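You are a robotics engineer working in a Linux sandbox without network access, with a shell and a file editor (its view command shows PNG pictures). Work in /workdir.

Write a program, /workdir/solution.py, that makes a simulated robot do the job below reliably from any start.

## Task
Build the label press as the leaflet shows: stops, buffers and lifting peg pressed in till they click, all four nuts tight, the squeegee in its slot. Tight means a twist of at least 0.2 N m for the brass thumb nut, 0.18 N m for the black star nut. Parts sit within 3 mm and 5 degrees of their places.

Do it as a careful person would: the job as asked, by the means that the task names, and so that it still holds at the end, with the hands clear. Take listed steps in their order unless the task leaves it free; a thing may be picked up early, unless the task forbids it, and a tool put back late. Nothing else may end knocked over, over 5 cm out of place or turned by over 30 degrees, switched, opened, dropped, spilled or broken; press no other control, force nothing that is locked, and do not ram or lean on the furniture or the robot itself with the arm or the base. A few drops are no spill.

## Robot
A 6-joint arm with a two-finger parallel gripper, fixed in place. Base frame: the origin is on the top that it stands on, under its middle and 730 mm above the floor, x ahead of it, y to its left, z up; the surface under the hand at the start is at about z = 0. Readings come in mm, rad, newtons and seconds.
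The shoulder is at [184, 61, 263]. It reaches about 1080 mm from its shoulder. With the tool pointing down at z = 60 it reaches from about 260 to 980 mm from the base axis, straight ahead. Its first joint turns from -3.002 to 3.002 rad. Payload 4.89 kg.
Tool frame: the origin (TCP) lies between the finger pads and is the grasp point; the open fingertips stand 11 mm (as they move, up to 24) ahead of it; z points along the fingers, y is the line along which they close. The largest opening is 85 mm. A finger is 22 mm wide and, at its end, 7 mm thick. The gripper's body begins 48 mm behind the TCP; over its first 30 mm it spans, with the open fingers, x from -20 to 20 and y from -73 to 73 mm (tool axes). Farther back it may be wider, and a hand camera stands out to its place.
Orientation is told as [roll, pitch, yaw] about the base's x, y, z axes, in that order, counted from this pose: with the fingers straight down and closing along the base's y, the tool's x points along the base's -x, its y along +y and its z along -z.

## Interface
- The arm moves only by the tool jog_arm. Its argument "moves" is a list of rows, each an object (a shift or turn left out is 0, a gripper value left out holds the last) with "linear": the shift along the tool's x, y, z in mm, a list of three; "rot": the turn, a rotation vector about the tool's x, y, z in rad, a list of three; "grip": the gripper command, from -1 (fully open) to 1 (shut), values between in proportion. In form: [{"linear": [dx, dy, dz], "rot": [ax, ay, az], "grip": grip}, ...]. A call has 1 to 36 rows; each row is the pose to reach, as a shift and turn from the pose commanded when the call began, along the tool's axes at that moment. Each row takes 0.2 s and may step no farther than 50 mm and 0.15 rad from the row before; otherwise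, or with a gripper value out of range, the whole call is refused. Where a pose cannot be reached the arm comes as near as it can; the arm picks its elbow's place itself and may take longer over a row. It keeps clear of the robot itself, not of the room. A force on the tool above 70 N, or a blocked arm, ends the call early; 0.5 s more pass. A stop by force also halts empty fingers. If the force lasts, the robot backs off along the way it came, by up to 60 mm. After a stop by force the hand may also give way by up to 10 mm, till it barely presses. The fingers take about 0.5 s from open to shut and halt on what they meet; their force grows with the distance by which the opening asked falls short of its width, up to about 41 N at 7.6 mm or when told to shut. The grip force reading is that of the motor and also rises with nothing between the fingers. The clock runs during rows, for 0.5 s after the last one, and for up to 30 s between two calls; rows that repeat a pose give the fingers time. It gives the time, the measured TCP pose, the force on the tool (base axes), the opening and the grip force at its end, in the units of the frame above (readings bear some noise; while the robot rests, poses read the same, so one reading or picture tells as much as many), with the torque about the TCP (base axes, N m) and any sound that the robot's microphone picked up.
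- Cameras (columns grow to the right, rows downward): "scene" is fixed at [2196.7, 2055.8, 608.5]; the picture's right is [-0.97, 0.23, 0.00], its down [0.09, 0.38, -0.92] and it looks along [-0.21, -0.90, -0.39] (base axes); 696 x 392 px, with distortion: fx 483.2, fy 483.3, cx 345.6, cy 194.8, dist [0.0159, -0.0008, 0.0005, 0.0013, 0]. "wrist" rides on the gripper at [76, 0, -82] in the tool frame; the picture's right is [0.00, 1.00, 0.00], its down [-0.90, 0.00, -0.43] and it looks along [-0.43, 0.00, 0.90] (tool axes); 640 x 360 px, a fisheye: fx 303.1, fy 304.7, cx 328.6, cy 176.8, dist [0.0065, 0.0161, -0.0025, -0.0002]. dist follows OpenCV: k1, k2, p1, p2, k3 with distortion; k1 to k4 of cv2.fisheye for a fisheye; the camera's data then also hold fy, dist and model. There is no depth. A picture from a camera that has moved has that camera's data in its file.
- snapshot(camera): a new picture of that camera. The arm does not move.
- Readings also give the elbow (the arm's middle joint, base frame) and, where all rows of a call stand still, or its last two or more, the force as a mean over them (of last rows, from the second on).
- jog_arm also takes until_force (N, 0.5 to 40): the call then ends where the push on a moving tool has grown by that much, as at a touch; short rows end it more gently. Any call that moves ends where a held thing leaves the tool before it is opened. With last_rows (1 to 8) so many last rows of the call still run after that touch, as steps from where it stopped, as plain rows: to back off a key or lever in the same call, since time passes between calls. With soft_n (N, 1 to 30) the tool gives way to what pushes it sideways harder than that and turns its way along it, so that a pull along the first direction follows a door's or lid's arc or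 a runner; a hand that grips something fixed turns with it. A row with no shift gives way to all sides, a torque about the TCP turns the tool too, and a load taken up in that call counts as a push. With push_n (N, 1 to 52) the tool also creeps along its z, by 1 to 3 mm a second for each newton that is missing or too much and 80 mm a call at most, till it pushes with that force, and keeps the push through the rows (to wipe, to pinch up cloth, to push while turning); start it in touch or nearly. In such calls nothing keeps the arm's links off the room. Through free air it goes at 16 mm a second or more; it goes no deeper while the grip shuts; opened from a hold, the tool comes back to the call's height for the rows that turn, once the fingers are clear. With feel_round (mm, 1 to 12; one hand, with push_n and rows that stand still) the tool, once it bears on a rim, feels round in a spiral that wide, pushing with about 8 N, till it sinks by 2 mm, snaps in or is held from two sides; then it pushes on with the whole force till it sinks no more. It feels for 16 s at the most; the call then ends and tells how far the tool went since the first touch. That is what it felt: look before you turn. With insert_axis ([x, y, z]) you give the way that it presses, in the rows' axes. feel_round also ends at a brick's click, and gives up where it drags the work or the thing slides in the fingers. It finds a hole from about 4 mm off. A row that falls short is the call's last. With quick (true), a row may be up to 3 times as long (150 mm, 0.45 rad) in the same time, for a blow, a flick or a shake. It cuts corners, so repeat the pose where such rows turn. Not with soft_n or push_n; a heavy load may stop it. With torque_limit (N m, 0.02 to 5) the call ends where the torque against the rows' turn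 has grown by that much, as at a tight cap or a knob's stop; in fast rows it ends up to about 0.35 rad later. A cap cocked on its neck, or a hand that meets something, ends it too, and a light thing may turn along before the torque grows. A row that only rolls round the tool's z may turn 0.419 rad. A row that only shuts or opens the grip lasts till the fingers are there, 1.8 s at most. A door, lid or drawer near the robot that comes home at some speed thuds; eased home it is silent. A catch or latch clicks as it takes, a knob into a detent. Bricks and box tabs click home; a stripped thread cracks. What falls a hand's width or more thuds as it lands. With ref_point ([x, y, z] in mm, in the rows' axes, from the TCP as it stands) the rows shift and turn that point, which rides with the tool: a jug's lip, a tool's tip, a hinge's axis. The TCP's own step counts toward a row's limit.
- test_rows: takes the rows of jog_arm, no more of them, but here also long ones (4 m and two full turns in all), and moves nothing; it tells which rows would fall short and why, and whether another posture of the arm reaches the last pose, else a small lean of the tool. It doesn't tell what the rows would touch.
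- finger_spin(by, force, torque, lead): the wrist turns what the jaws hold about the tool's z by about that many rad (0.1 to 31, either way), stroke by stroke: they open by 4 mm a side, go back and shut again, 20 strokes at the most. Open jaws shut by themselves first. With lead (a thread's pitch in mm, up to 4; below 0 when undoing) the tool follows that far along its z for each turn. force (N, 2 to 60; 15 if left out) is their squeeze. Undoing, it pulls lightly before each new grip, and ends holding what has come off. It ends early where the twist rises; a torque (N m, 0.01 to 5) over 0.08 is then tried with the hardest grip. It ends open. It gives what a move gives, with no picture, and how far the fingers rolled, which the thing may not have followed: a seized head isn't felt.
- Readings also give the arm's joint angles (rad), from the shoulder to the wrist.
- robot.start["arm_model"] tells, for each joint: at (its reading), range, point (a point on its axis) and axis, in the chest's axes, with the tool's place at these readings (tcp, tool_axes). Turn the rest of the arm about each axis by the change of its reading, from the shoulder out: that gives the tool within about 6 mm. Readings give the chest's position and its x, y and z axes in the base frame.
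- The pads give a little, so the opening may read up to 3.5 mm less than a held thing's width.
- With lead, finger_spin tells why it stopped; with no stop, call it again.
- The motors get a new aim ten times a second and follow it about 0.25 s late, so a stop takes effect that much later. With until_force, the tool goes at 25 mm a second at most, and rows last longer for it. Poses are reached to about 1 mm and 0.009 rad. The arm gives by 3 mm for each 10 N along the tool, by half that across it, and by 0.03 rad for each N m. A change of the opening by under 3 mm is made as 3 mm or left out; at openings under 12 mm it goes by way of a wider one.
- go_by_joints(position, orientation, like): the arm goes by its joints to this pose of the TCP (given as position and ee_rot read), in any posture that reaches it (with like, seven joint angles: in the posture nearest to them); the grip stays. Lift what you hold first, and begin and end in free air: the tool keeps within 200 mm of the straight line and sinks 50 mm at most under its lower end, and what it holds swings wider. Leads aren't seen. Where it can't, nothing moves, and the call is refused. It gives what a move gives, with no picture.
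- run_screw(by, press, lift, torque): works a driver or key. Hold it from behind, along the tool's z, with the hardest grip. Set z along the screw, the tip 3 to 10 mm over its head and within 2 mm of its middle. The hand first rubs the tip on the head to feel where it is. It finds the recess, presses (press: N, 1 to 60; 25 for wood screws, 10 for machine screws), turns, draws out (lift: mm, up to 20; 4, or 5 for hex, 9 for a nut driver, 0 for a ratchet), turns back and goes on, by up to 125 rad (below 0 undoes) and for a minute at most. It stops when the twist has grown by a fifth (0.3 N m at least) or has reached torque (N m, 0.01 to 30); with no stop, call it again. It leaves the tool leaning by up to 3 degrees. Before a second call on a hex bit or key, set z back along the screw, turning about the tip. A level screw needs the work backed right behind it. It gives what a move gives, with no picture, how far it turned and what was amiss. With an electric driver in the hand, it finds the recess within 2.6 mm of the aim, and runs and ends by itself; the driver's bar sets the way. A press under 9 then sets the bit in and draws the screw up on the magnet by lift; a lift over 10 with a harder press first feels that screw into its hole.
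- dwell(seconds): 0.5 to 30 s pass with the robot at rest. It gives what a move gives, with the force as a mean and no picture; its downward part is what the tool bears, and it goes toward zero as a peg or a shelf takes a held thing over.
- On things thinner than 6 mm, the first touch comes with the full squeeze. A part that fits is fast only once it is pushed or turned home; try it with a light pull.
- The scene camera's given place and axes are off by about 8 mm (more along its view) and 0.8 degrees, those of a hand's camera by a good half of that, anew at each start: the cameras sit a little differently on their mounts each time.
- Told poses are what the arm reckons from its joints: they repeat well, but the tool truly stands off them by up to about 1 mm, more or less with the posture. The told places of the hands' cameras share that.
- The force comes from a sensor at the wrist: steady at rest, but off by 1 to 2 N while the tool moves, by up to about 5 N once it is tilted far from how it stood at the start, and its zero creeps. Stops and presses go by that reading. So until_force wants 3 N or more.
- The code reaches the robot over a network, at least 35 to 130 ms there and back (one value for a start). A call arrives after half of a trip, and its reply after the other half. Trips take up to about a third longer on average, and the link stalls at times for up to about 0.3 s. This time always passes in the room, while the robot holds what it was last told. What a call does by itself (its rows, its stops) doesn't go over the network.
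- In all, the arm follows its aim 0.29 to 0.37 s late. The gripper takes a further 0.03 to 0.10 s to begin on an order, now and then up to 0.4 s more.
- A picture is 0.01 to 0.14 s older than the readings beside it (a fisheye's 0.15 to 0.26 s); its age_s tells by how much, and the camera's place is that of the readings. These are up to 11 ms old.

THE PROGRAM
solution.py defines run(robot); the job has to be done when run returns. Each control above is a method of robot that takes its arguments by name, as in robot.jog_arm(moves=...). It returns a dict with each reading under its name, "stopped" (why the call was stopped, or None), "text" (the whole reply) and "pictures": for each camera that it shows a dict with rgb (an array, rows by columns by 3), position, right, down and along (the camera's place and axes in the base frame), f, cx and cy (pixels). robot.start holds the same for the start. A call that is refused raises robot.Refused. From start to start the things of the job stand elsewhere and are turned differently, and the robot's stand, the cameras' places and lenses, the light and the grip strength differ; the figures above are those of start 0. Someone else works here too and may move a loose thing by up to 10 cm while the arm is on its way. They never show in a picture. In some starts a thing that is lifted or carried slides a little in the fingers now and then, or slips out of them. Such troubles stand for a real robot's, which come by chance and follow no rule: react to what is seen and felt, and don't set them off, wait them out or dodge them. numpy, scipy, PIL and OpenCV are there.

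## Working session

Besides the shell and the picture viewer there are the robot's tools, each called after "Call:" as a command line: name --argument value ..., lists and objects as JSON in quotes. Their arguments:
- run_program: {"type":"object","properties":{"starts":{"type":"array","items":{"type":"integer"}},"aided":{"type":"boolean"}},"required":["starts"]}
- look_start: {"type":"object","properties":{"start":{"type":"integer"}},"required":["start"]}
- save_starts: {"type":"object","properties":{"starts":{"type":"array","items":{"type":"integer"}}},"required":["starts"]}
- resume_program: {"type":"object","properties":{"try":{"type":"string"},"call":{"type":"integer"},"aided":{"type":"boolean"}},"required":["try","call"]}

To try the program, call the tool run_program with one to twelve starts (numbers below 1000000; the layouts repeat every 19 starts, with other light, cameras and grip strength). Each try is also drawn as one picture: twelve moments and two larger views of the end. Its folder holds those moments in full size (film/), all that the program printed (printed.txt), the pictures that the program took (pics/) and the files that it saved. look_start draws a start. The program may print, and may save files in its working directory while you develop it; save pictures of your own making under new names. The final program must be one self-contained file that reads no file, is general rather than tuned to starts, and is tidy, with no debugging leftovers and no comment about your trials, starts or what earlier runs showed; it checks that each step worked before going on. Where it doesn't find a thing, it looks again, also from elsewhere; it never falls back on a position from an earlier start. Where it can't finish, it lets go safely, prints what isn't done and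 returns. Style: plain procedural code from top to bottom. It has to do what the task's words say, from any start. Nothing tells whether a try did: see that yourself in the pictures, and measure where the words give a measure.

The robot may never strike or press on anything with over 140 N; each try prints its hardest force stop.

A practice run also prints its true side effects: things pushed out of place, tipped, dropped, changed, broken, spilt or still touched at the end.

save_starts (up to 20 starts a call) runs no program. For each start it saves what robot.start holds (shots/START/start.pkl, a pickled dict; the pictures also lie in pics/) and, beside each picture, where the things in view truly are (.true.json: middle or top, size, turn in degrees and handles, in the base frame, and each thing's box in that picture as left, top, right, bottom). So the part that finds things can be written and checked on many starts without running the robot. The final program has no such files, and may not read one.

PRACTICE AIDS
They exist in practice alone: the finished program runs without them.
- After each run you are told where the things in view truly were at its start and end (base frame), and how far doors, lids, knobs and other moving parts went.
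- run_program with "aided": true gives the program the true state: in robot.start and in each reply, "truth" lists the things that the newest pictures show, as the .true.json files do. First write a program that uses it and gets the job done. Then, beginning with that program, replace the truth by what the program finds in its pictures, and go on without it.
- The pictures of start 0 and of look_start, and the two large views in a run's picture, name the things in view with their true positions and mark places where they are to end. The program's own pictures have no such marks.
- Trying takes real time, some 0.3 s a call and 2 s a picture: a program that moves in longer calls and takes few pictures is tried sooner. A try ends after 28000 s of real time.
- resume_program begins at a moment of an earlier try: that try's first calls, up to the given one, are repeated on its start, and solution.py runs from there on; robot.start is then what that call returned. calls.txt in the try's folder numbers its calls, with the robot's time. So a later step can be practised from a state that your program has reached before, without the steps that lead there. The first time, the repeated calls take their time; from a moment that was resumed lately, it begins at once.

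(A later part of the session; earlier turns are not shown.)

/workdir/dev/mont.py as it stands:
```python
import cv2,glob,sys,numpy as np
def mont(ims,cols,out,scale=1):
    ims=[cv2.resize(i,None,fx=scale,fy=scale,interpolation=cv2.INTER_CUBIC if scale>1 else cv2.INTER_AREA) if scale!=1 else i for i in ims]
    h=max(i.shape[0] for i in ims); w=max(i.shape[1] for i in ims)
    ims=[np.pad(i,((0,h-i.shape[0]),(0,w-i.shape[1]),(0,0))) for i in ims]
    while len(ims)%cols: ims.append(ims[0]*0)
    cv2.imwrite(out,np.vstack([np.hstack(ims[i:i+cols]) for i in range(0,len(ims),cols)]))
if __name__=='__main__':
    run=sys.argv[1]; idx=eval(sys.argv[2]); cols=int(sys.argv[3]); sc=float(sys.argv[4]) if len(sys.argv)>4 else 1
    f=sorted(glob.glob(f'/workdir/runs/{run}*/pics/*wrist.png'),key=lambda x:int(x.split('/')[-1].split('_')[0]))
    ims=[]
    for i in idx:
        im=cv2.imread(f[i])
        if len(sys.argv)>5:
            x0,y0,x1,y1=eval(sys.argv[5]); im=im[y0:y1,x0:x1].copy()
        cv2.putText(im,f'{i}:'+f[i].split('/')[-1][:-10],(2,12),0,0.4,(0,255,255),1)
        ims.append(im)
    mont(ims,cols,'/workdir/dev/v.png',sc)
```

```bash
cd /workdir; cat src/a_geo.py src/b_kinds.py
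```

```text
"""Build the label press with one arm, guided by the wrist camera and the force sensor.

Lengths are in mm, angles in rad, poses are 4 x 4 matrices in the robot's base frame. Things are found by their
colour and outline, measured by fitting their edges, and gripped in a way that leaves the hand and the arm clear
both where a part is taken and where it goes.
"""
import functools

import cv2
import numpy as np
from numpy.linalg import inv
from scipy.spatial.transform import Rotation

X, Y, Z = np.eye(3)
state = {'mount_error': np.eye(4), 'white': np.ones(3)}


# ---------------------------------------------------------------- poses

def pose(position=(0, 0, 0), turn=(0, 0, 0)):
    """A pose from a position and a rotation vector."""
    T = np.eye(4)
    T[:3, :3] = cv2.Rodrigues(np.array(turn, float))[0]
    T[:3, 3] = position
    return T


def flat(x, y, z, yaw=0.0):
    return pose((x, y, z), (0, 0, yaw))


def shifted(T, shift):
    return pose(shift) @ T


def apply(T, points):
    return np.asarray(points, float) @ T[:3, :3].T + T[:3, 3]


def turn_of(T):
    return Rotation.from_matrix(T[:3, :3]).as_rotvec()


def yaw_of(T):
    return float(np.arctan2(T[1, 0], T[0, 0]))


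def wrap(angle):
    return (angle + np.pi) % (2 * np.pi) - np.pi


def size(v):
    return np.linalg.norm(v, axis=-1)


def dot(a, b):
    return (a * b).sum(-1)


def unit(v):
    return v / (size(v)[..., None] + 1e-12)


def swing(a, b):
    """The shortest turn that takes the direction a to the direction b."""
    axis = np.cross(a, b)
    return unit(axis) * np.arctan2(size(axis), a @ b)


def grid(*axes):
    return np.stack(np.meshgrid(*axes, indexing='ij'), -1).reshape(-1, len(axes)).astype(float)


# ---------------------------------------------------------------- shapes: lists of (sort, pose, half sizes)

def box(x0, x1, y0, y1, z0, z1, sort='box'):
    return sort, pose(((x0 + x1) / 2, (y0 + y1) / 2, (z0 + z1) / 2)), np.abs([x1 - x0, y1 - y0, z1 - z0]) / 2


def rod(x, y, z0, z1, radius, sort='rod'):
    return sort, pose((x, y, (z0 + z1) / 2)), np.array([radius, radius, (z1 - z0) / 2])


def hole(x, y, z0, z1, radius):
    return rod(x, y, z0, z1, radius, 'hole')


def moved(shape, T):
    return [(sort, T @ place, half) for sort, place, half in shape]


def solids(shape):
    return [solid for solid in shape if solid[0] != 'hole']


def unpack(shape):
    sorts, places, halves = zip(*shape)
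    places = np.array(places)
    return np.array(['box' not in sort for sort in sorts]), places[:, None, :3, 3], places[:, :3, :3], np.array(halves)[:, None]


def distances(shape, points):
    """For each solid and point, their distance; it is below zero inside the solid."""
    if not solids(shape):
        return np.full((1, len(points)), 1e3)
    is_round, middles, axes, halves = unpack(solids(shape))
    p = np.abs((points - middles) @ axes)
    p[is_round, :, 0] = np.hypot(p[is_round, :, 0], p[is_round, :, 1])
    p[is_round, :, 1] = 0
    p -= halves
    return size(np.maximum(p, 0)) + np.minimum(p.max(-1), 0)


def near(shape, point, reach):
    """The solids of a shape that may come within reach of a point."""
    return [solid for solid in solids(shape) if size(solid[1][:3, 3] - point) - size(solid[2]) < reach]


def blocked(shape, points, eye, grow=0.0):
    """For each solid and point, whether the solid lies between the point and the eye."""
    is_round, middles, axes, halves = unpack(shape)
    start, step = (points - middles) @ axes, (eye - points) @ axes + 1e-9
    a, b = (-halves - grow - start) / step, (halves + grow - start) / step
    enter, leave = np.minimum(a, b).max(-1), np.maximum(a, b).min(-1)
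    p, q = start[is_round, :, :2], step[is_round, :, :2]
    qq, pq = (q * q).sum(-1), (p * q).sum(-1)
    root = np.sqrt(np.maximum(pq * pq - qq * ((p * p).sum(-1) - (halves[is_round, :, 0] + grow) ** 2), 0))
    enter[is_round] = np.maximum(enter[is_round], (-pq - root) / qq)
    leave[is_round] = np.minimum(leave[is_round], (-pq + root) / qq)
    return (enter < leave) & (leave > 0) & (enter < 1)


def hull(solid):
    """The corners of a box, or points round the two rims of a rod."""
    sort, place, half = solid
    if 'box' in sort:
        return apply(place, grid((-1, 1), (-1, 1), (-1, 1)) * half)
    angle, end = grid(np.arange(16) * np.pi / 8, (-1, 1)).T
    return apply(place, np.c_[np.cos(angle), np.sin(angle), end] * half)


def corners(shape):
    return np.concatenate([hull(solid) for solid in solids(shape)])


def skin(shape, pitch):
    """Points on the faces of a shape's boxes."""
    points = []
    for _, place, half in shape:
        cloud = grid(*(np.linspace(-1, 1, int(np.ceil(2 * h / pitch)) + 1) for h in half))
        points.append(apply(place, cloud[np.abs(cloud).max(1) == 1] * half))
    return np.concatenate(points)


def fingertip(gap):
    """How far the fingertips stand ahead of the TCP at an opening."""
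    return float(np.interp(gap, [0, 17, 30, 43, 64, 85], [24.0, 24.1, 23.5, 21.9, 18.0, 11.0]))


def finger_shape(gap):
    """The two fingers in the tool's frame: first their ends, then the links behind them."""
    tip, h = fingertip(gap), gap / 2
    links = ((11, h, h + 7.5, 40, 0), (9, h + 4, h + 14, 60, 18), (14, h + 2, h + 27, 65, 34),
             (19, max(h - 8, min(h, 7)), h + 32, 70, 44))
    return [box(-half, half, side * inner, side * outer, tip - back, tip - front)
            for half, inner, outer, back, front in links for side in (-1, 1)]


HAND_BODY = [box(-21, 21, -73, 73, -80, -46), box(-39, 39, -45, 45, -145, -76), box(39, 96, -25, 25, -125, -68)]
from a_geo import *
# ---------------------------------------------------------------- the things of the job

DECK = 14.0
ROUNDING = {'rounded box': 3.5, 'rounded rod': 1.5}
PEG_HOLES = [(-28, -25), (-28, 25), (30, -53), (104, -60), (104, 60)]
RACK_HOLES = [(120, 44 * k - 110) for k in range(6)]
SIDES = (-1, 1)
LEAFLET_LEAN = pose(turn=(0, -0.465, 0))
TABLE = [box(-540, 210, -600, 600, -25, 0)]


def plate(thickness):
    return [box(-33, 33, -13, 13, 0, thickness)] + [hole(22 * k, 0, 0, thickness, 4.6) for k in SIDES]


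def nut(radius, bore):
    return [rod(0, 0, 6, 16, radius), rod(0, 0, 0, 6, 7), hole(0, 0, 0, 16, bore)]


def trough(x0, x1, y0, y1, z0, z1, wall, end):
    return [box(x0, x1, y0, y0 + wall, z0, z1), box(x0, x1, y1 - wall, y1, z0, z1),
            box(x0, x0 + end, y0 + wall, y1 - wall, z0, z1), box(x1 - end, x1, y0 + wall, y1 - wall, z0, z1)]


SHAPES = {
    'base': [box(-135, 135, -125, 125, 2, DECK), box(-20, 75, -45, 45, DECK, 24)]
    + trough(14.4, 115.6, 98.4, 115.6, DECK, 28, 5, 4) + [hole(x, y, 4, DECK, 4.05) for x, y in PEG_HOLES]
    + [solid for k in SIDES for solid in (box(-68, -54, 55 * k, 75 * k, DECK, 18.5),
                                          rod(-117, 101 * k, DECK, 51.2, 3.8), rod(-73, 101 * k, DECK, 45, 3.5))],
    'fittings board': [box(-150, 150, -135, 135, 0, 9), box(105, 135, -130, 130, 9, 21),
                       box(-51, -43, -115, 115, 9, 17), box(-7, 1, -115, 115, 9, 17)]
    + [hole(x, y, 9, 21, 4.6) for x, y in RACK_HOLES],
    'screen board': [box(-170, 170, -135, 135, 0, 9)] + trough(-131, -29, 96, 114, 9, 23, 5.2, 4)
    + [box(134, 166, 56 * k, 64 * k, 9, 17) for k in SIDES],
    'leaflet': moved([box(-3, 0, -210, 210, 0, 304)], LEAFLET_LEAN),
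    'stop': [rod(0, 0, 0, 11, 6.85), rod(0, 0, -8.7, 0, 3.6)],
    'buffer': [rod(0, 0, 0, 13, 9, 'rounded rod'), rod(0, 0, -8.7, 0, 3.7)],
    'lifting peg': [rod(0, 0, 11.7, 23.7, 11, 'rounded rod'), rod(0, 0, 0, 11.7, 7.5), rod(0, 0, -9.5, 0, 3.8)],
    'shim': plate(5),
    'keeper': plate(8),
    'block': [box(4.5 * k, 33 * k, -13, 13, 0, 14.8) for k in SIDES] + [box(-4.5, 4.5, -13, 13, 0, 6)]
    + [hole(22 * k, 0, 0, 14.8, 4.6) for k in SIDES],
    'hinge bar': [box(-9.7, 9.7, -85, 85, 0, 19.7), box(9.7, 45, -85, 85, 0, 8)] + [rod(31, 45 * k, 8, 43.3, 3) for k in SIDES]
    + moved([rod(0, 10.3, -110.5, -85, 3.6), rod(0, 10.3, 85, 110.5, 3.6)], pose(turn=(np.pi / 2, 0, 0))),
    'thumb nut': nut(12.7, 4.1),
    'star nut': nut(12.6, 3.1),
    'screen': [box(-73, 73, -63, 63, 0, 1)] + trough(-95, 95, -85, 85, 0, 18, 22, 22)
    + [hole(-84, 45 * k, 0, 18, 3.6) for k in SIDES] + [hole(84, 0, 0, 18, 4.1)],
    'strip': [box(-10, 10, -75, 75, 0, 8)] + [hole(0, 45 * k, 0, 8, 3.55) for k in SIDES],
    'squeegee': [box(-45, 45, -8, 8, 17.5, 58, 'rounded box'), box(-45, 45, -2.9, 2.9, 0, 17.5)],
}

# How many there are of each part, and its colour.
PARTS = {'stop': (3, 'red'), 'buffer': (2, 'dark'), 'shim': (2, 'blue'), 'block': (2, 'light'),
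         'hinge bar': (1, 'light'), 'keeper': (2, 'light'), 'thumb nut': (2, 'yellow'), 'screen': (1, 'purple'),
         'strip': (1, 'orange'), 'star nut': (2, 'dark'), 'lifting peg': (1, 'yellow'), 'squeegee': (1, 'tan')}
PEGS = ('stop', 'buffer', 'lifting peg')
NUTS = ('thumb nut', 'star nut')
ROUND = PEGS + NUTS
HINGED = ('hinge bar', 'screen', 'strip', 'star nut', 'lifting peg')
PITCH = {'thumb nut': 1.25, 'star nut': 1.0}

# The things that show their colour only in part: the colour, where it shows, and what covers it.
MARKS = {'base': ('green', SHAPES['base'][:1], SHAPES['base'][1:6]),
         'fittings board': ('brown', SHAPES['fittings board'][:1], []),
         'screen board': ('brown', SHAPES['screen board'][:1], []),
         'screen': ('purple', SHAPES['screen'][:1], []),
         'squeegee': ('tan', SHAPES['squeegee'][:1], [])}

# The turns that take a part from upright to the other ways in which it can come to rest.
ON_END, ON_SIDE, UPSIDE_DOWN = (0, np.pi / 2, 0), (np.pi / 2, 0, 0), (np.pi, 0, 0)
ON_SHANK = (0, 1.1, 0)
TUMBLES = {**{kind: (ON_END, UPSIDE_DOWN) for kind in NUTS}, **{kind: (ON_END, UPSIDE_DOWN, ON_SHANK) for kind in PEGS},
           'block': (ON_SIDE, UPSIDE_DOWN), 'keeper': (ON_SIDE,), 'strip': (ON_END,), 'squeegee': (ON_SIDE, ON_END)}

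# The steps in the leaflet's order: the part, the thing that it goes on, and its place on that thing.
STEPS = (
    [('stop', 'base', (x, y, DECK)) for x, y in PEG_HOLES[:3]]
    + [('buffer', 'base', (x, y, DECK)) for x, y in PEG_HOLES[3:]]
    + [('shim', 'base', (-95, 101 * k, DECK)) for k in SIDES]
    + [('block', 'base', (-95, 101 * k, 19)) for k in SIDES]
    + [('hinge bar', 'base', (-95, 0, 18.7))]
    + [('keeper', 'base', (-95, 101 * k, 33.8)) for k in SIDES]
    + [('thumb nut', 'base', (-117, 101 * k, 41.8)) for k in SIDES]
    + [('screen', 'hinge bar', (115, 0, 8)), ('strip', 'hinge bar', (31, 0, 26))]
    + [('star nut', 'hinge bar', (31, 45 * k, 34)) for k in SIDES]
    + [('lifting peg', 'screen', (84, 0, 18)), ('squeegee', 'base', (65, 107, DECK))]
)

# For each part: how high over its place it first meets the press, and from how high it may be left to slide home.
ENTRY = {'stop': (8.7, 5), 'buffer': (8.7, 5), 'lifting peg': (9.5, 5.5), 'shim': (37.2, 3), 'block': (32.2, 2),
         'hinge bar': (15, 0), 'keeper': (17.4, 2), 'thumb nut': (9.4, 0), 'screen': (35.3, 0), 'strip': (17.3, 1),
         'star nut': (9.4, 0), 'squeegee': (14, 0)}


def bottom(kind, T):
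    """The height of what a part rests on; a peg that stands upright rests on its shoulder."""
    return T[2, 3] if kind in PEGS and T[2, 2] > 0.9 else corners(moved(SHAPES[kind], T))[:, 2].min()


def rests(kind):
    """The poses in which a thing can rest on the level z = 0, the upright one first."""
    tumbled = [pose(turn=turn) for turn in TUMBLES.get(kind, ())]
    return [np.eye(4)] + [shifted(T, -bottom(kind, T) * Z) for T in tumbled]


def span_of(kind):
    return size(corners(SHAPES[kind])[:, :2]).max()


def middle(thing):
    return apply(thing['pose'], SHAPES[thing['kind']][0][1][:3, 3] * Z)


def shape_of(*things):
    return [solid for thing in things for solid in moved(SHAPES[thing['kind']], thing['pose'])]
```

```bash
cd /workdir; cat src/c_eye.py src/d_find.py
```

```text
from b_kinds import *
# ---------------------------------------------------------------- camera

MOUNT = pose((76.5, 0, -82.5), (0, -0.4467, 0)) @ flat(0, 0, 0, np.pi / 2)


def make_view(picture, tool_pose, gap):
    told = np.eye(4)
    told[:3, :3] = Rotation.from_matrix(np.c_[picture['right'], picture['down'], picture['along']]).as_matrix()
    told[:3, 3] = picture['position']
    return {'rgb': picture['rgb'].astype(np.float32), 'told': told, 'tool': tool_pose,
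            'fingers': moved(finger_shape(gap) + HAND_BODY[:1], tool_pose),
            'lens': (picture['f'], picture['fy'], picture['cx'], picture['cy'], picture['dist'])}


def camera(view):
    return view['told'] @ state['mount_error']


def bend(k, angle):
    square = angle * angle
    return 1 + square * (k[0] + square * (k[1] + square * (k[2] + square * k[3])))


def to_pixels(view, q):
    """The pixels of points given in the camera's frame."""
    fx, fy, cx, cy, k = view['lens']
    r = np.hypot(q[..., 0], q[..., 1]) + 1e-9
    angle = np.arctan2(r, q[..., 2])
    scale = angle * bend(k, angle) / r
    return np.stack([fx * scale * q[..., 0] + cx, fy * scale * q[..., 1] + cy], -1)


def project(view, points):
    return to_pixels(view, apply(inv(camera(view)), points))


def sight_lines(view, pixels):
    fx, fy, cx, cy, k = view['lens']
    x, y = (pixels[..., 0] - cx) / fx, (pixels[..., 1] - cy) / fy
    angle = r = np.hypot(x, y) + 1e-9
    for _ in range(6):
        angle = r / bend(k, angle)
    return np.stack([np.sin(angle) * x / r, np.sin(angle) * y / r, np.cos(angle)], -1) @ camera(view)[:3, :3].T


def on_level(view, pixels, z):
    """The points at height z that these pixels show."""
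    eye, lines = camera(view)[:3, 3], sight_lines(view, np.asarray(pixels, float))
    return eye + lines * (z - eye[2]) / np.minimum(lines[..., 2:], -1e-3)


def sample(image, pixels, how=cv2.INTER_LINEAR):
    return cv2.remap(image, pixels.astype(np.float32), None, how, borderMode=cv2.BORDER_REPLICATE)


def in_picture(view, pixels):
    rows, columns = view['rgb'].shape[:2]
    u, v = pixels[..., 0], pixels[..., 1]
    return (u > 4) & (u < columns - 5) & (v > 4) & (v < rows - 5) & (size(pixels - view['lens'][2:4]) < 320)


# ---------------------------------------------------------------- measuring by edges

def solid_edges(solid, eye, pitch):
    """Points along a solid's edges, each with the edge's direction and the normals of the two faces at it."""
    sort, place, half = solid
    eye = apply(inv(place), eye)

    def along(length):
        count = int(np.clip(2 * length / pitch, 2, 40))
        return (2 * np.arange(1, count + 1) / (count + 1) - 1) * length

    rows = []
    if 'box' in sort:
        for a, b, c in ((X, Y, Z), (Y, Z, X), (Z, X, Y)):
            t, i, j = grid(along(half @ a), (-1, 1), (-1, 1)).T[..., None]
            rows.append((t * a + (i * b + j * c) * half, a + 0 * t, i * b, j * c))
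    else:
        count = int(np.clip(2 * np.pi * half[0] / pitch, 20, 48))
        angle, end = grid(np.arange(count) * 2 * np.pi / count, (-1, 1)).T[..., None]
        out = np.cos(angle) * X + np.sin(angle) * Y
        rows.append(((out + end * Z) * half, np.cross(Z, out), end * Z, out if 'rod' in sort else end * Z))
        if 'rod' in sort and size(eye[:2]) > 2 * half[0]:
            toward, cosine = unit(eye * (1, 1, 0)), half[0] / size(eye[:2])
            t, side = grid(along(half[2]), (-1, 1)).T[..., None]
            out = cosine * toward + side * np.sqrt(1 - cosine ** 2) * np.cross(Z, toward)
            rows.append((out * half + t * Z, Z + 0 * t, out + 0.2 * toward, out - 0.2 * toward))
    points, ways, first, second = (np.concatenate(column) for column in zip(*rows))
    toward = unit(eye - points)
    faces = np.sort([(first * toward).sum(1), (second * toward).sum(1)], 0)
    keep = (faces[1] > 0) & ((faces[0] < 0) | (faces[0] > 0.08))
    if sort in ROUNDING:  # Only its outline shows.
        keep &= faces[0] < 0
        out = unit(np.cross(ways, toward))
        out *= np.sign(dot(out, first + second))[:, None]
        points = points + ROUNDING[sort] * (dot(first, second) < 0.5)[:, None] * (out - first - second)
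    return apply(place, points[keep]), ways[keep] @ place[:3, :3].T


def visible_edges(view, shape, T, others=()):
    """The points on a shape's edges that a view shows, their pixels, the edges' normals there, and their worth."""
    eye = camera(view)[:3, 3]
    shape = moved(shape, T)
    rows = [solid_edges(solid, eye, size(eye - T[:3, 3]) / 90) for solid in shape]
    points, ways = (np.concatenate(column) for column in zip(*rows))
    owner = np.repeat(np.arange(len(shape)), [len(row[0]) for row in rows])
    pixels = project(view, points)
    steps = project(view, points + 0.5 * ways) - pixels
    keep = in_picture(view, pixels) & (size(steps) > 0.12)
    points, pixels, steps, owner = points[keep], pixels[keep], steps[keep], owner[keep]
    is_hole = np.array([solid[0] == 'hole' for solid in shape])
    toward = unit(eye - points)
    covers = blocked(shape, points + 1.5 * toward * is_hole[owner, None], eye, 0.3)
    covers[owner, np.arange(len(owner))] = False
    keep = ~covers[~is_hole].any(0) & ~blocked(view['fingers'], points, eye, 1.2).any(0)
    if others:
        keep &= ~blocked(solids(others), points + 2.5 * toward, eye, 0.6).any(0)
    worth = 1 / np.sqrt(np.bincount(owner[keep]) + 10)[owner[keep]]
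    return apply(inv(T), points[keep]), pixels[keep], unit(steps[keep, ::-1] * (1, -1)), worth


def find_edges(view, pixels, normals, reach):
    """For each pixel, the offset along its normal to the likeliest edge, and that edge's strength."""
    steps = np.arange(-reach - 2, reach + 2.01, 0.5)
    across = normals[:, None, ::-1] * (1, -1)
    line = pixels[:, None] + steps[:, None] * normals[:, None]
    profile = sum(sample(view['rgb'], line + side * across, cv2.INTER_CUBIC) for side in (-1, 0, 1)) / 3
    slope = size(profile[:, 3:] + profile[:, 2:-1] - profile[:, 1:-2] - profile[:, :-3]) / 2
    steps = steps[1:-4] + 0.75
    left, middle, right = slope[:, :-2], slope[:, 1:-1], slope[:, 2:]
    score = np.where((middle >= left) & (middle > right), np.sqrt(middle) * np.exp(-(steps / reach) ** 2), 0)
    at = np.arange(len(score)), score.argmax(1)
    between = 0.5 * (left[at] - right[at]) / np.minimum(left[at] - 2 * middle[at] + right[at], -1e-6)
    return steps[at[1]] + 0.5 * np.clip(between, -1, 1), np.where(score[at] > 0, middle[at], 0)


def fit(views, shape, T, slack, others=(), reaches=(4, 2.5, 1.5), axes=np.eye(3), calibrate=False):
    """Move a shape till its edges lie on those in the views; gives its pose and the share of edges found.

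    The slack tells how far it may shift along and turn about each of the axes. With calibrate, the camera's seat
    on its mount is corrected too."""
    first, to_axes = T, np.eye(12)
    to_axes[:3, :3] = to_axes[3:6, 3:6] = axes.T @ T[:3, :3]
    stiffness = to_axes.T / np.square(np.r_[slack, [10] * 3 + [0.015] * 3 if calibrate else [1e-6] * 6]) @ to_axes
    for reach in reaches:
        rows, misses, worths, total = [], [], [], 0
        for view in views:
            points, pixels, normals, worth = visible_edges(view, shape, T, others)
            if len(points) == 0:
                continue
            miss, strength = find_edges(view, pixels, normals, reach)
            seen = inv(camera(view)) @ T
            q = apply(seen, points)
            pull = np.stack([((to_pixels(view, q + 0.01 * e) - pixels) * normals).sum(1) * 100 for e in (X, Y, Z)], 1)
            own = pull @ seen[:3, :3]
            rows.append(np.c_[own, np.cross(points, own), -pull, -np.cross(q, pull)][strength > 7])
            misses.append(miss[strength > 7])
            worths.append(worth[strength > 7])
            total += worth.sum()
        if total < 2.5:
            return first, 0.0
        J, miss = np.concatenate(rows), np.concatenate(misses)
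        gone = inv(first) @ T
        gone, step = np.r_[gone[:3, 3], turn_of(gone), np.zeros(6)], np.zeros(12)
        for width in (0.8, 0.6, 0.45, 0.3, 0.25, 0.25):
            weighted = J.T / (1 + ((miss - J @ step) / (width * reach)) ** 2) ** 2
            step = np.linalg.solve(weighted @ J + stiffness, weighted @ miss - stiffness @ gone)
        T = T @ pose(step[:3], step[3:6])
        if calibrate:
            state['mount_error'] = state['mount_error'] @ pose(step[6:9], step[9:])
    return T, float(np.concatenate(worths) @ (np.abs(miss - J @ step) < 0.8) / total)
from c_eye import *
# ---------------------------------------------------------------- finding by colour

# For each colour: its hue and the spread of that in degrees, and the saturations at which it begins and ends.
HUES = {'red': (-2, 13, 0.42, 2), 'orange': (21, 12, 0.53, 2), 'tan': (26, 9, 0.45, 0.66), 'brown': (25, 22, 0.18, 0.5),
        'yellow': (52, 18, 0.25, 4), 'green': (158, 35, 0.13, 2), 'blue': (220, 22, 0.33, 2),
        'purple': (270, 30, 0.2, 2), 'coloured': (0, 400, 0.1, 2)}
LEVEL = np.array([20, 20, 0.01, 1e-4, 1e-4, 0.2])
FREE = np.array([6, 6, 6, 0.15, 0.15, 0.15])
SURE = 0.32


def ramp(value, zero, one):
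    return np.clip((value - zero) / (one - zero), 0, 1)


def balance_white(views):
    """Take the table top, which fills most of an overview, as grey."""
    rgb = np.concatenate([view['rgb'][:200:4, ::4].reshape(-1, 3) for view in views])
    rgb = rgb[(np.ptp(rgb, axis=1) < 0.22 * rgb.max(1)) & (rgb.min(1) > 50) & (rgb.max(1) < 235)]
    state['white'] = np.median(rgb / rgb.mean(1, keepdims=True), 0)


def likeness(view, colour):
    """For each pixel, from 0 to 1, how much it is of a colour."""
    if 'hsv' not in view:
        rgb = cv2.GaussianBlur(view['rgb'], (0, 0), 0.7) / state['white'] / np.median(view['rgb'])
        view['hsv'] = cv2.split(cv2.cvtColor(rgb.astype(np.float32), cv2.COLOR_RGB2HSV))
    if colour not in view:
        hue, saturation, value = view['hsv']
        if colour == 'dark':
            view[colour] = ramp(value, 1.05, 0.7) * ramp(saturation * (value + 0.15), 0.17, 0.09)
        elif colour == 'light':
            view[colour] = ramp(value, 0.4, 2.0) * ramp(saturation, 0.28, 0.16)
        else:
            centre, spread, least, most = HUES[colour]
            if colour == 'yellow':
                saturation = saturation * (1 + 2 * ramp(value, 1.8, 2.3))  # Brass turns pale where it gleams.
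            view[colour] = ramp(np.abs((hue - centre + 180) % 360 - 180), spread, 0.6 * spread)
            view[colour] *= ramp(np.minimum(saturation - least, most - saturation), -0.05, 0.05)
            if colour == 'tan':
                view[colour] *= ramp(value, 0.3, 0.9)
    return view[colour]


def blank(image, view, shape, margin):
    """Clear the pixels of an image at which a view shows a shape."""
    for solid in solids(shape):
        outline = cv2.convexHull(project(view, hull(solid)).astype(np.int32))
        cv2.fillConvexPoly(image, outline, 0)
        cv2.polylines(image, [outline], True, 0, margin)


def seen_at(view, points):
    """The pixels of points, and for each a weight that is high where the view is free, near and steep."""
    if 'free' not in view:
        rows, columns = view['rgb'].shape[:2]
        view['free'] = in_picture(view, grid(range(rows), range(columns))[:, ::-1]).reshape(rows, -1).astype(np.float32)
        blank(view['free'], view, view['fingers'], 9)
    pixels, lines = project(view, points).astype(np.float32), camera(view)[:3, 3] - points
    return pixels, sample(view['free'], pixels) * lines[..., 2] ** 4 / (lines * lines).sum(-1) ** 3 * 1e6


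def colour_at(views, sights, colour):
    total = sum(sample(likeness(view, colour), pixels) * weight for view, (pixels, weight) in zip(views, sights))
    return (total / (sum(weight for _, weight in sights) + 1e-3)).astype(np.float32)


def marks(kind):
    return MARKS.get(kind) or (PARTS[kind][1], solids(SHAPES[kind]), [s for s in SHAPES[kind] if s[0] == 'hole'])


def outline_from_above(kind, rest, pitch):
    """A pattern that is positive where a thing shows its colour and negative round it, and the height of that top."""
    _, marked, bare = marks(kind)
    marked, bare = moved(marked, rest), [solid for solid in moved(bare, rest) if abs(solid[1][2, 2]) > 0.7]
    rim = max(4.0, 3 * pitch)
    count = int((size(corners(marked)[:, :2]).max() + rim) / pitch) + 1
    steps = (np.arange(-3 * count - 1, 3 * count + 2)) * pitch / 3
    points = grid(steps, steps, [-100])
    inside = blocked(marked, points, 1e5 * Z).any(0)
    if bare:
        inside &= ~blocked(bare, points, 1e5 * Z).any(0)
    inside = inside.reshape(len(steps), -1)
    around = ~inside & (cv2.distanceTransform(np.uint8(~inside), cv2.DIST_L2, 3) * pitch / 3 < rim)
    pattern = cv2.resize(np.float32(inside / inside.mean() - around / around.mean()), None, None, 1 / 3, 1 / 3, cv2.INTER_AREA)
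    z = hull(marked[0])[:, 2]
    return pattern / pattern.size, z[z >= z.mean() - 0.1].mean()


def guesses(views, kind, centre, reach, levels, count, known, plans):
    """The poses round a point at which the colours best suit a kind of thing, each with its contrast."""
    span = size(corners(marks(kind)[1])[:, :2]).max()
    pitch = 1.5 if span < 70 else 2.5 if span < 120 else 5.0
    xs, ys = (np.arange(-r, r + 1, pitch) + c for c, r in zip(centre, np.add(reach, 0.0)))
    found = []

    def clear(plan, points):
        cv2.fillConvexPoly(plan, cv2.convexHull(np.int32((points[:, 1::-1] - (ys[0], xs[0])) / pitch + 0.5)), 0)

    for rest in rests(kind):
        pattern, top = outline_from_above(kind, rest, pitch)
        turns = 1 if kind in ROUND and abs(rest[2, 2]) > 0.9 else int(np.clip(span / pitch / 2, 4, 16)) * 4
        half = np.abs(pattern - pattern[::-1, ::-1]).sum() < 0.05 and turns > 1
        yaws = np.arange(turns // 2 if half else turns) * 2 * np.pi / turns
        peak, choice = np.zeros((len(xs), len(ys))), np.zeros((len(xs), len(ys), 2))
        for level in levels[:2] if kind == 'squeegee' else levels:
            key = pitch, round((level + top) / 4) * 4
            if key not in plans:
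                plans[key] = [seen_at(view, grid(xs, ys, key[1:]).reshape(len(xs), -1, 3)) for view in views]
            plan = colour_at(views, plans[key], marks(kind)[0])
            for points in map(hull, solids(known)):
                if points[:, 2].min() - 4 < level + top < points[:, 2].max() + 3:
                    clear(plan, points)
            for yaw in yaws if plan.max() > 0.25 else ():
                turn = cv2.getRotationMatrix2D(((len(pattern) - 1) / 2,) * 2, np.degrees(yaw), 1)
                contrast = cv2.filter2D(plan, -1, cv2.warpAffine(pattern, turn, pattern.shape))
                choice[contrast > peak] = level, yaw
                peak = np.maximum(peak, contrast)
        peak[peak < cv2.dilate(peak, np.ones((7, 7)))] = 0
        for _ in range(count):
            i, j = np.unravel_index(peak.argmax(), peak.shape)
            if peak[i, j] < 0.15:
                break
            level, yaw = choice[i, j]
            T = flat(xs[i], ys[j], level, yaw) @ rest
            points = corners(moved(SHAPES[kind], T))
            pivot = points.min(0) + points.max(0)
            one_sided = kind in PEGS + ('screen', 'hinge bar') and turns > 1 or kind not in PARTS
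            found += [(U, peak[i, j]) for U in (T, flat(*pivot[:2], 0, np.pi) @ T)[:1 + one_sided]]
            clear(peak, points)
    return found


def find_fixture(views, kind, centre, reach, others=()):
    """The base or one of the boards, as a thing with a pose and a score; a poor fit is tried again from round about."""
    def fitted(T, odds):
        T, share = fit(views, SHAPES[kind], T, LEVEL, others, (14, 9, 6, 4, 2.5, 2))
        return {'kind': kind, 'pose': T, 'score': share * odds, 'odds': odds}

    found, plans = [{'score': 0}], {}
    for left_out in ((), others) if others else ((),):
        for T, contrast in guesses(views, kind, centre, reach, (0,), 3, left_out, plans):
            found += [fitted(T @ flat(0, 0, 0, quarter), min(contrast / 0.3, 1)) for quarter in (0, np.pi / 2)]
    for thing in sorted(found, key=lambda thing: -thing['score'])[:3]:
        if thing['score'] > 0.2 and best(found)['score'] < 0.65:
            found += [fitted(thing['pose'] @ flat(x, y, 0, yaw), thing['odds'])
                      for x, y, yaw in grid((-30, 0, 30), (-30, 0, 30), np.arange(4) * np.pi / 2)]
    return best(found)


def find_leaflet(views):
    """The leaflet, by its three rows of five drawings."""
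    columns = np.arange(-160, 161, 80)
    drawn = grid([0], np.r_[columns - 20, columns + 20], (40, 127, 215))
    blank = np.r_[grid([0], columns - 14, (3, 168, 257, 285)), grid([0], (-206, 206), (40, 127, 215))]
    places = grid(np.arange(60, 400, 7), np.arange(-800, 0, 9), np.arange(-0.5, 0.5, 0.05))
    scores = []
    for part in np.array_split(places, 8):
        x, y, z = apply(LEAFLET_LEAN, np.r_[drawn, blank]).T
        cos, sin = np.cos(part[:, 2:]), np.sin(part[:, 2:])
        points = np.stack([part[:, :1] + cos * x - sin * y, part[:, 1:2] + sin * x + cos * y, z + 0 * cos], -1)
        sights = [seen_at(view, points) for view in views]
        coloured, light = colour_at(views, sights, 'coloured'), colour_at(views, sights, 'light')
        scores.append(coloured[:, :len(drawn)].mean(1) + (light - coloured)[:, len(drawn):].mean(1))
    x, y, yaw = places[np.concatenate(scores).argmax()]
    T, share = fit(views, SHAPES['leaflet'], flat(x, y, 0, yaw), LEVEL, reaches=(10, 6, 4, 2.5))
    return {'kind': 'leaflet', 'pose': T, 'score': share}


def find_table(views, fixtures):
    """The pose of the table top, by its edges; the base and the boards stand in a row along its middle."""
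    offsets = {'base': 0, 'fittings board': 300, 'screen board': -300}
    spot = np.median([thing['pose'][:2, 3] - (0, offsets[thing['kind']]) for thing in fixtures], 0)
    return fit(views, TABLE, flat(*spot, 0), (30, 30, 0.01, 1e-4, 1e-4, 0.01), shape_of(*fixtures), (20, 14, 9, 6, 4, 2.5))[0]


def on_table(point, margin=0.0):
    return 'table' not in state or distances(moved(TABLE, state['table']), np.array([[*point[:2], -12.5]])).min() < -min(margin, 12)


def heights(shape, points):
    """The height of the highest surface of a shape, or of the table, over each point."""
    shape = solids(shape)
    if not shape:
        return np.zeros(len(points))
    tops = np.array([hull(solid)[:, 2].max() for solid in shape])
    return (blocked(shape, points * (1, 1, 0), points.mean(0) + 1e5 * Z) * tops[:, None]).max(0)


def judge(views, kind, T, slack, reaches, others, axes=np.eye(3)):
    """Fit a part to the views, and score it by its edges and by the step in colour across its outline."""
    T, share = fit(views, SHAPES[kind], T, slack, others, reaches, axes)
    colour, marked, _ = marks(kind)
    values, inside = [np.zeros(2)], [np.array([True, False])]
    for view in views:
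        _, pixels, normals, _ = visible_edges(view, marked, T, others)
        if len(pixels):
            probes, eye = np.r_[pixels + 2.5 * normals, pixels - 2.5 * normals], camera(view)[:3, 3]
            values.append(sample(likeness(view, colour), probes[None])[0])
            inside.append(blocked(moved(marked, T), eye + 2000 * sight_lines(view, probes), eye).any(0))
    values, inside = np.concatenate(values), np.concatenate(inside)
    contrast = max(values[inside].mean() - values[~inside].mean(), 0)
    return {'kind': kind, 'pose': T, 'score': share * np.sqrt(contrast), 'share': share, 'contrast': contrast}


def best(things):
    return max(things, key=lambda thing: thing['score'])


def nearest_views(views, point, count=4):
    weights = [seen_at(view, point[None, None])[1].item() for view in views]
    return [views[i] for i in np.argsort(weights)[::-1][:count] if weights[i] > 0]


def inside_of(kind, T):
    """Points spread through a part, from its middle out; a peg's shank is left out."""
    ends = corners(SHAPES[kind])
    return np.linspace(middle({'kind': kind, 'pose': T}), apply(T, ends[ends[:, 2] >= 0]), 9)[:-1].reshape(-1, 3)


def overlaps(thing, shape):
    return np.mean(distances(shape, inside_of(thing['kind'], thing['pose'])).min(0) < 0) > 0.12


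def weigh_up(views, kind, T, known):
    """Fit a part as resting squarely on each surface under it, and then as propped up at a slant."""
    points = inside_of(kind, T)
    views, others = nearest_views(views, points[0]), near(known, points[0], 160)
    reaches, slides = ((10, 7, 5, 3, 2, 1.5), (0, -8, 8)) if kind == 'squeegee' else ((5, 3, 2, 1.5), (0,))
    starts = [shifted(T, (*slide * T[:2, 0], level - bottom(kind, T)))
              for level in np.unique(heights(others, points).round())[:4] for slide in slides]
    found = max((judge(views, kind, start, LEVEL, reaches, others) for start in starts),
                key=lambda thing: thing['score'] - overlaps(thing, others) - 0.002 * thing['pose'][2, 3])
    if kind not in ROUND + ('squeegee',) or abs(T[2, 2]) < 0.9 or kind in PEGS and T[2, 2] > 0.9:
        slanted = judge(views, kind, found['pose'], FREE, (7, 5, 4, 3, 2, 1.5) if kind == 'strip' else (3, 2, 1.5), others)
        if slanted['score'] > found['score'] + 0.06:
            found = dict(slanted, score=slanted['score'] - 0.06)
    if kind in PEGS and T[2, 2] > 0.9:  # A peg stands upright only in a hole.
        holes = np.array([place[:2, 3] for sort, place, _ in known if sort == 'hole'])
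        odds = 1 if size(holes - found['pose'][:2, 3]).min() < 4.5 else 0.6
    else:
        odds = 1 if T[2, 2] > 0.9 or kind in PEGS and abs(T[2, 2]) < 0.1 else 0.85
    return dict(found, score=found['score'] * odds)


def find_parts(views, wanted, centre, reach, known):
    """The loose parts round a point, other than the known things; wanted tells how many of each kind are sought."""
    tops = heights(shape_of(*known), grid(*(np.arange(c - r, c + r, 12) for c, r in zip(centre, reach)), [0]))
    levels, taken, plans = np.unique(np.round(tops[tops < 50] / 9)) * 9, [], {}
    state['all'] = []  # dev
    for colour in ('purple', 'orange', 'blue', 'red', 'yellow', 'dark', 'light', 'tan'):
        kinds = [kind for kind in wanted if wanted[kind] > 0 and PARTS[kind][1] == colour]
        shape, count = shape_of(*known, *taken), sum(wanted[kind] for kind in kinds) + 3
        alike = [thing for thing in known + taken if thing['kind'] in PARTS and PARTS[thing['kind']][1] in (colour, 'orange')]
        for view in views if kinds else ():
            blank(likeness(view, colour), view, shape_of(*alike), 3)
        found = [weigh_up(views, kind, T, shape) for kind in kinds
                 for T, _ in guesses(views, kind, centre, reach, levels, count, shape, plans)]
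        state['all'] += found  # dev
        for thing in sorted(found, key=lambda thing: -thing['score']):
            left = wanted[thing['kind']] - sum(other['kind'] == thing['kind'] for other in taken)
            if thing['score'] > SURE and left and on_table(middle(thing)) and not overlaps(thing, shape_of(*known, *taken)):
                taken.append(thing)
    return taken
```

```bash
cd /workdir; ls; ls tries 2>/dev/null | tail; cat dev/lg.sh; cat dev/pics.py; cat dev/w.py; cat dev/sub.py
```

```text
__pycache__
build.py
dev
pics
runs
shots
solution.py
src
src_bak1
src_bak2
start0
# lg.sh RUN FROM_PATTERN N [grep -v pattern]
f=$(ls -d /workdir/runs/${1}*|head -1)
sed -E -e 's/stopped jog_arm stopped in row [0-9]+: the force on the tool changed by as much as was asked[^[]*/FORCE /' -e 's/np\.float64\((-?[0-9]+\.[0-9])[0-9e-]*\)/\1/g' -e 's/^\[ *[0-9]+s /[/' -e 's/ +/ /g' $f/log.txt | grep -v "${4:-FORCE }" | awk -v p="$2" '$0~p{f=1} f' | head -$3 | cut -c1-200
import cv2,glob,sys
sys.path.insert(0,'/workdir/dev')
from mont import mont
# pics.py "[(run,p),...]" cols scale [crop]
ims=[]
for run,p in eval(sys.argv[1]):
    f=sorted(glob.glob(f'/workdir/runs/{run}*/pics/*wrist.png'),key=lambda x:int(x.split('/')[-1].split('_')[0]))
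    im=cv2.imread(f[p])
    if len(sys.argv)>4: x0,y0,x1,y1=eval(sys.argv[4]); im=im[y0:y1,x0:x1].copy()
    im=cv2.resize(im,None,fx=float(sys.argv[3]),fy=float(sys.argv[3]),interpolation=cv2.INTER_CUBIC)
    cv2.putText(im,f'{run} {p}',(2,12),0,0.4,(0,255,255),1); ims.append(im)
mont(ims,int(sys.argv[2]),'/workdir/dev/v.png')
import sys,glob; sys.path.insert(0,'/workdir/dev')
import subprocess; subprocess.run('cd /workdir; python3 build.py lib',shell=True) if 'nobuild' not in sys.argv else None
from lib import *
from mont import mont
def load(n,pat='02[0-4]'):
    V,state['mount_error'],state['white'],state['things']=pickle.load(open(sorted(glob.glob(f'/workdir/runs/{pat}_start{n}/survey.pkl'))[-1],'rb')); return fat(V)
def overlay(view,items,scale=3,crop=None,others=(),pad=15):
    im=cv2.resize(np.clip(view['rgb'],0,255).astype(np.uint8)[:,:,::-1],None,fx=scale,fy=scale,interpolation=cv2.INTER_CUBIC).copy()
    allp=[np.zeros((0,2))]
    for shape,T in items:
        p,px,n,_=visible_edges(view,shape,T,others); allp.append(px)
        for q in px: cv2.circle(im,(int(round((q[0]+.5)*scale-.5)),int(round((q[1]+.5)*scale-.5))),1 if scale>2 else 0,(0,255,0),-1)
    if crop:
        a=np.concatenate(allp)
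        if len(a)==0: return im[:10,:10]
        x0,y0=np.maximum(a.min(0)-pad,0).astype(int); x1,y1=(a.max(0)+pad).astype(int)
        im=im[y0*scale:y1*scale,x0*scale:x1*scale]
    return im
import json
def run_view(run,p,gap=30):
    f=sorted(glob.glob(f'/workdir/runs/{run}*/pics/*wrist.png'),key=lambda x:int(x.split('/')[-1].split('_')[0]))[p]  # p as in the log: 0 is the start picture
    pic=json.load(open(f[:-3]+'json')); pic['rgb']=cv2.imread(f)[:,:,::-1]
    v=make_view(pic,np.eye(4),gap); return make_view(pic,v['told']@inv(MOUNT),gap)
def run_state(run,step):
    state.update(pickle.load(open(glob.glob(f'/workdir/runs/{run}*/state_{step}.pkl')[0],'rb')))
def world(n):
    V=load(n); state['mount_error'],state['things']=pickle.load(open(f'/workdir/dev/world_{n}.pkl','rb'))
    state['table']=find_table(V[:4],things('base','fittings board','screen board')); return V
def sub(f,a,b,n=1):
    f='/workdir/src/'+f; s=open(f).read(); assert s.count(a)==n,(f,s.count(a),a); open(f,'w').write(s.replace(a,b))
def between(f,a,b,new):
    f='/workdir/src/'+f; s=open(f).read(); i=s.index(a); j=s.index(b,i) if b else len(s); open(f,'w').write(s[:i]+new+s[j:])
```

```bash
cd /workdir; ls runs | tail -8; ls runs/036_start78 runs/036_start78/film; grep -n "blocked" runs/036_start78/log.txt; bash dev/lg.sh 036_start78 "STEP 0" 70 "refit\|press " | cut -c1-220; sed -n 238,250p runs/036_start78/calls.txt | cut -c1-300
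```

```text
034_start83
035_start71
036_start71
036_start72
036_start76
036_start77
036_start78
036_start79
runs/036_start78:
calls.txt
film
film.png
log.txt
pics
printed.txt
solution.py
state_0.pkl
state_1.pkl
state_10.pkl
state_11.pkl
state_12.pkl
state_13.pkl
state_14.pkl
state_15.pkl
state_16.pkl
state_17.pkl
state_18.pkl
state_19.pkl
state_2.pkl
state_3.pkl
state_4.pkl
state_5.pkl
state_6.pkl
state_7.pkl
state_8.pkl
state_9.pkl

runs/036_start78/film:
00_0s.png
01_42s.png
02_111s.png
03_204s.png
04_283s.png
05_395s.png
06_549s.png
07_754s.png
08_1016s.png
09_1270s.png
10_1510s.png
11_1777s.png
100:[ 460s c245 p72]    stopped jog_arm stopped in row 5: the arm was blocked (forearm on something outside); the commanded pose is now the measured one [437.0, -351.1, 54.3] [-1.7, -0.3, 4.5]
[c112 p54] STEP 0 ('stop', 'base', (-28, -25, 14.0))
[c112 p54] plan stop [532.9 -98.2 15.9] yaw 44 tilt 90 score 0.79 sh 0.83 (array([ 480. , -208. , 15.85]), 2.4, 7.2, -0.0)
[c116 p55] measure stop [ 0.23 -0.22 0.01] [ 0.07 -0.04 10.66] 0.66 0.68 0.95
[c118 p55] pick short 0.4 [0.7, -0.2, 0.4]
[c119 p55] gap 7.6 7.2 [0.5, -0.3, 0.5]
[c126 p56] measure stop [ 1.36 0.9 -0.01] [-1.99 -0.07 58.35] 0.74 0.76 0.97
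[c126 p56] plan stop [ 480.9 -201.6 15.8] yaw -86 tilt 90 score 0.79 sh 0.83 ('goal', 9.2, 13.7, 3.7)
[c131 p57] measure stop [ 0.04 -0.23 -0.01] [-1.57 -0.13 4.55] 0.66 0.67 0.96
[c133 p57] pick short -0.11 [-0.8, -0.4, 2.3]
[c134 p57] gap 13.5 13.7 [-0.8, 0.0, 2.3]
[c138 p58] measure stop [-0.13 0.45 0.33] [-0.27 -0.05 0. ] 0.57 0.81 0.48
[c140 p58] fit_in 0 (0, 0) left 3.65 depth 3.99 [-0.9, -0.3, 0.8] [-0.03, -0.19, -0.1]
[c143 p59] measure stop [-0.16 -0.24 0.29] [ 0.38 -3.61 -0.01] 0.8 0.82 0.96
[c148 p59] FORCE [501.4, -402.7, 49.7] [1.2, 0.6, 0.4]
[c162 p59] STEP 1 ('stop', 'base', (-28, 25, 14.0))
[c162 p59] plan stop [ 393.9 -264.1 15.9] yaw -9 tilt 90 score 0.75 sh 0.80 (array([ 480. , -212. , 15.85]), 1.7, 19.7, -0.0)
[c167 p60] measure stop [-0.39 -0.92 0.01] [-0.11 -0.73 -9.82] 0.96 0.97 0.97
[c169 p60] pick short 0.17 [1.1, -0.5, 0.8]
[c170 p60] gap 20.0 19.7 [0.1, 0.7, 3.1]
[c177 p61] measure stop [-1.2 -0.46 -0.01] [-0.53 -0.01 11.21] 0.94 0.96 0.95
[c177 p61] plan stop [ 478.6 -207. 15.8] yaw 2 tilt 90 score 0.75 sh 0.80 ('goal', 11.3, 13.7, 4.0)
[c182 p62] measure stop [-0.9 -0.11 0. ] [-1.33 -0.05 13.22] 0.82 0.84 0.97
[c184 p62] pick short -0.27 [-0.6, -0.5, 4.2]
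[c185 p62] gap 13.5 13.7 [-0.6, -0.4, 4.4]
[c189 p63] measure stop [-0.3 0.04 0.31] [ 0.3 0.3 -0. ] 0.57 0.72 0.62
[c191 p63] fit_in 0 (0, 0) left 4.13 depth 4.25 [-2.6, 0.6, 1.1] [-0.08, -0.18, 0.06]
[c194 p64] measure stop [-0.13 0.24 1.23] [-2.89 1.21 0.01] 0.95 1.0 0.91
[c199 p64] FORCE [494.8, -451.8, 49.2] [0.0, 0.0, 1.0]
[c207 p64] STEP 2 ('stop', 'base', (30, -53, 14.0))
[c207 p64] plan stop [ 338.4 -248.2 15.9] yaw -146 tilt 90 score 0.68 sh 0.73 (array([ 480. , -212. , 15.85]), 0.8, 19.7, -0.0)
[c212 p65] measure stop [ 0.83 -1.83 0.03] [ 0.29 -0.99 -13.19] 0.83 0.86 0.93
[c214 p65] pick short 0.15 [0.1, 0.5, 0.5]
[c215 p65] gap 20.0 19.7 [-0.1, 0.6, 1.3]
[c222 p66] measure stop [0.07 0.07 0. ] [ 0.13 0.06 43.33] 0.21 0.42 0.26
[c222 p66] measure stop [ 0.27 -0.13 -5.6 ] [-12.62 -0.42 -2.79] 0.42 0.52 0.66
[c222 p66] MISHAP the stop is not where it was put
[c232 p70] measure stop [ 1.21 0.75 -0.71] [-4.9 -0.15 -8.32] 0.2 0.38 0.28
[c232 p70] search stop [ 479.84 -206.5 ] 51.85 ['stop [ 484. -205.5 15.8] yaw -90 tilt 90 score 0.71 sh 0.74']
[c232 p70] plan stop [ 484. -205.5 15.8] yaw -90 tilt 90 score 0.71 sh 0.74 ('goal', 9.9, 13.7, 4.1)
[c236 p71] measure stop [ 0.54 -0.36 -0.01] [ 0.69 0.07 35.23] 0.66 0.67 0.97
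[c238 p71] pick short 0.04 [-1.1, 0.0, 1.7]
[c239 p71] gap 13.5 13.7 [-0.7, 0.0, 1.9]
[c243 p72] measure stop [-0.44 -0.09 0.04] [ 0.32 -0.1 -0. ] 0.64 0.85 0.56
[c245 p72] stopped jog_arm stopped in row 5: the arm was blocked (forearm on something outside); the commanded pose is now the measured one [437.0, -351.1, 54.3] [-1.7, -0.3, 4.5]
[c245 p72] fit_in 0 (0, 0) left 22.27 depth 4.38 [-1.7, -0.3, 4.5] [0.55, -0.04, 0.31]
[c245 p72] MISHAP something is in the way of the stop
[c260 p76] measure stop [-1.33 0.05 -1.06] [-2.56 -0.19 8.12] 0.76 0.8 0.9
[c260 p76] plan stop [ 483.6 -205.9 15.1] yaw -133 tilt 90 score 0.71 sh 0.74 (array([ 560.62, -248.65, 21. ]), 9.9, 13.7, 4.9)
[c264 p77] measure stop [ 0.6 -0.74 0. ] [ 0.9 0.1 42.13] 0.63 0.64 0.96
[c266 p77] pick short -0.06 [-0.2, -0.6, 2.2]
[c267 p77] gap 13.5 13.7 [-0.1, -0.5, 2.3]
[c271 p78] measure stop [0.03 0.14 0.04] [-0.3 -0.25 0. ] 0.82 1.0 0.67
[c273 p78] fit_in 0 (0, 0) left 4.77 depth 5.11 [-0.3, 0.4, 1.4] [-0.13, -0.2, -0.02]
[c276 p79] measure stop [ 1.61 -1.09 -0.01] [ 1.84 0.2 -0.01] 0.89 0.95 0.87
[c276 p79] plan stop [ 562.2 -249.8 26.5] yaw 160 tilt 0 score 0.71 sh 0.74 ('goal', 2.3, 13.7, -0.0)
[c281 p80] measure stop [-0.82 0.72 -0.03] [-1.53 -0.44 -0.01] 0.91 0.98 0.87
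[c283 p80] pick short 0.11 [0.4, 0.6, 0.1]
[c284 p80] gap 13.5 13.7 [0.5, 0.0, 0.4]
[c288 p81] slid [-0.09 -2.18 -1.44] 0.55 0.83
[c288 p81] measure stop [ 0.05 0.01 -0. ] [-0.15 0.17 -0.01] 0.81 0.84 0.94
[c290 p81] FORCE [438.6, -362.1, 50.2] [0.2, -0.2, 0.5]
[c290 p81] fit_in 0 (0, 0) left 6.89 depth -0.7 [0.2, -0.2, 0.5] [-0.01, 0.0, -0.01]
[c291 p81] stopped jog_arm stopped in row 2: it sank and bears again, or is held from two sides; the commanded pose is now the measured one [438.1, -362.9, 42.6] [1.1, -0.3, 1.2]
[c291 p81] felt [-0.46 -1.04 -0.71] [1.1, -0.3, 1.2]
[c294 p82] measure stop [ 0.1 -0.02 0.75] [-3.23 1.74 0.01] 0.91 0.92 0.97
[c299 p82] FORCE [437.9, -372.1, 49.5] [0.3, 0.1, 0.9]
[c305 p82] STEP 3 ('buffer', 'base', (104, -60, 14.0))
[c305 p82] plan buffer [ 561.6 -160.5 27.5] yaw 0 tilt 0 score 0.98 sh 1.00 ('goal', 0.3, 18.0, -0.0)
[c310 p83] measure buffer [-0.11 0.22 0.01] [0.1 1.37 0.01] 0.98 1.0 0.95
[c312 p83] pick short 0.18 [0.7, 0.6, 0.3]
238 456.7 s jog_arm
239 458.0 s jog_arm
240 459.6 s jog_arm
241 466.0 s jog_arm
242 467.9 s jog_arm
243 468.1 s snapshot
244 469.8 s jog_arm
245 472.1 s jog_arm
246 473.4 s jog_arm
247 479.8 s jog_arm
248 481.7 s jog_arm
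249 483.9 s jog_arm
250 485.2 s jog_arm
```

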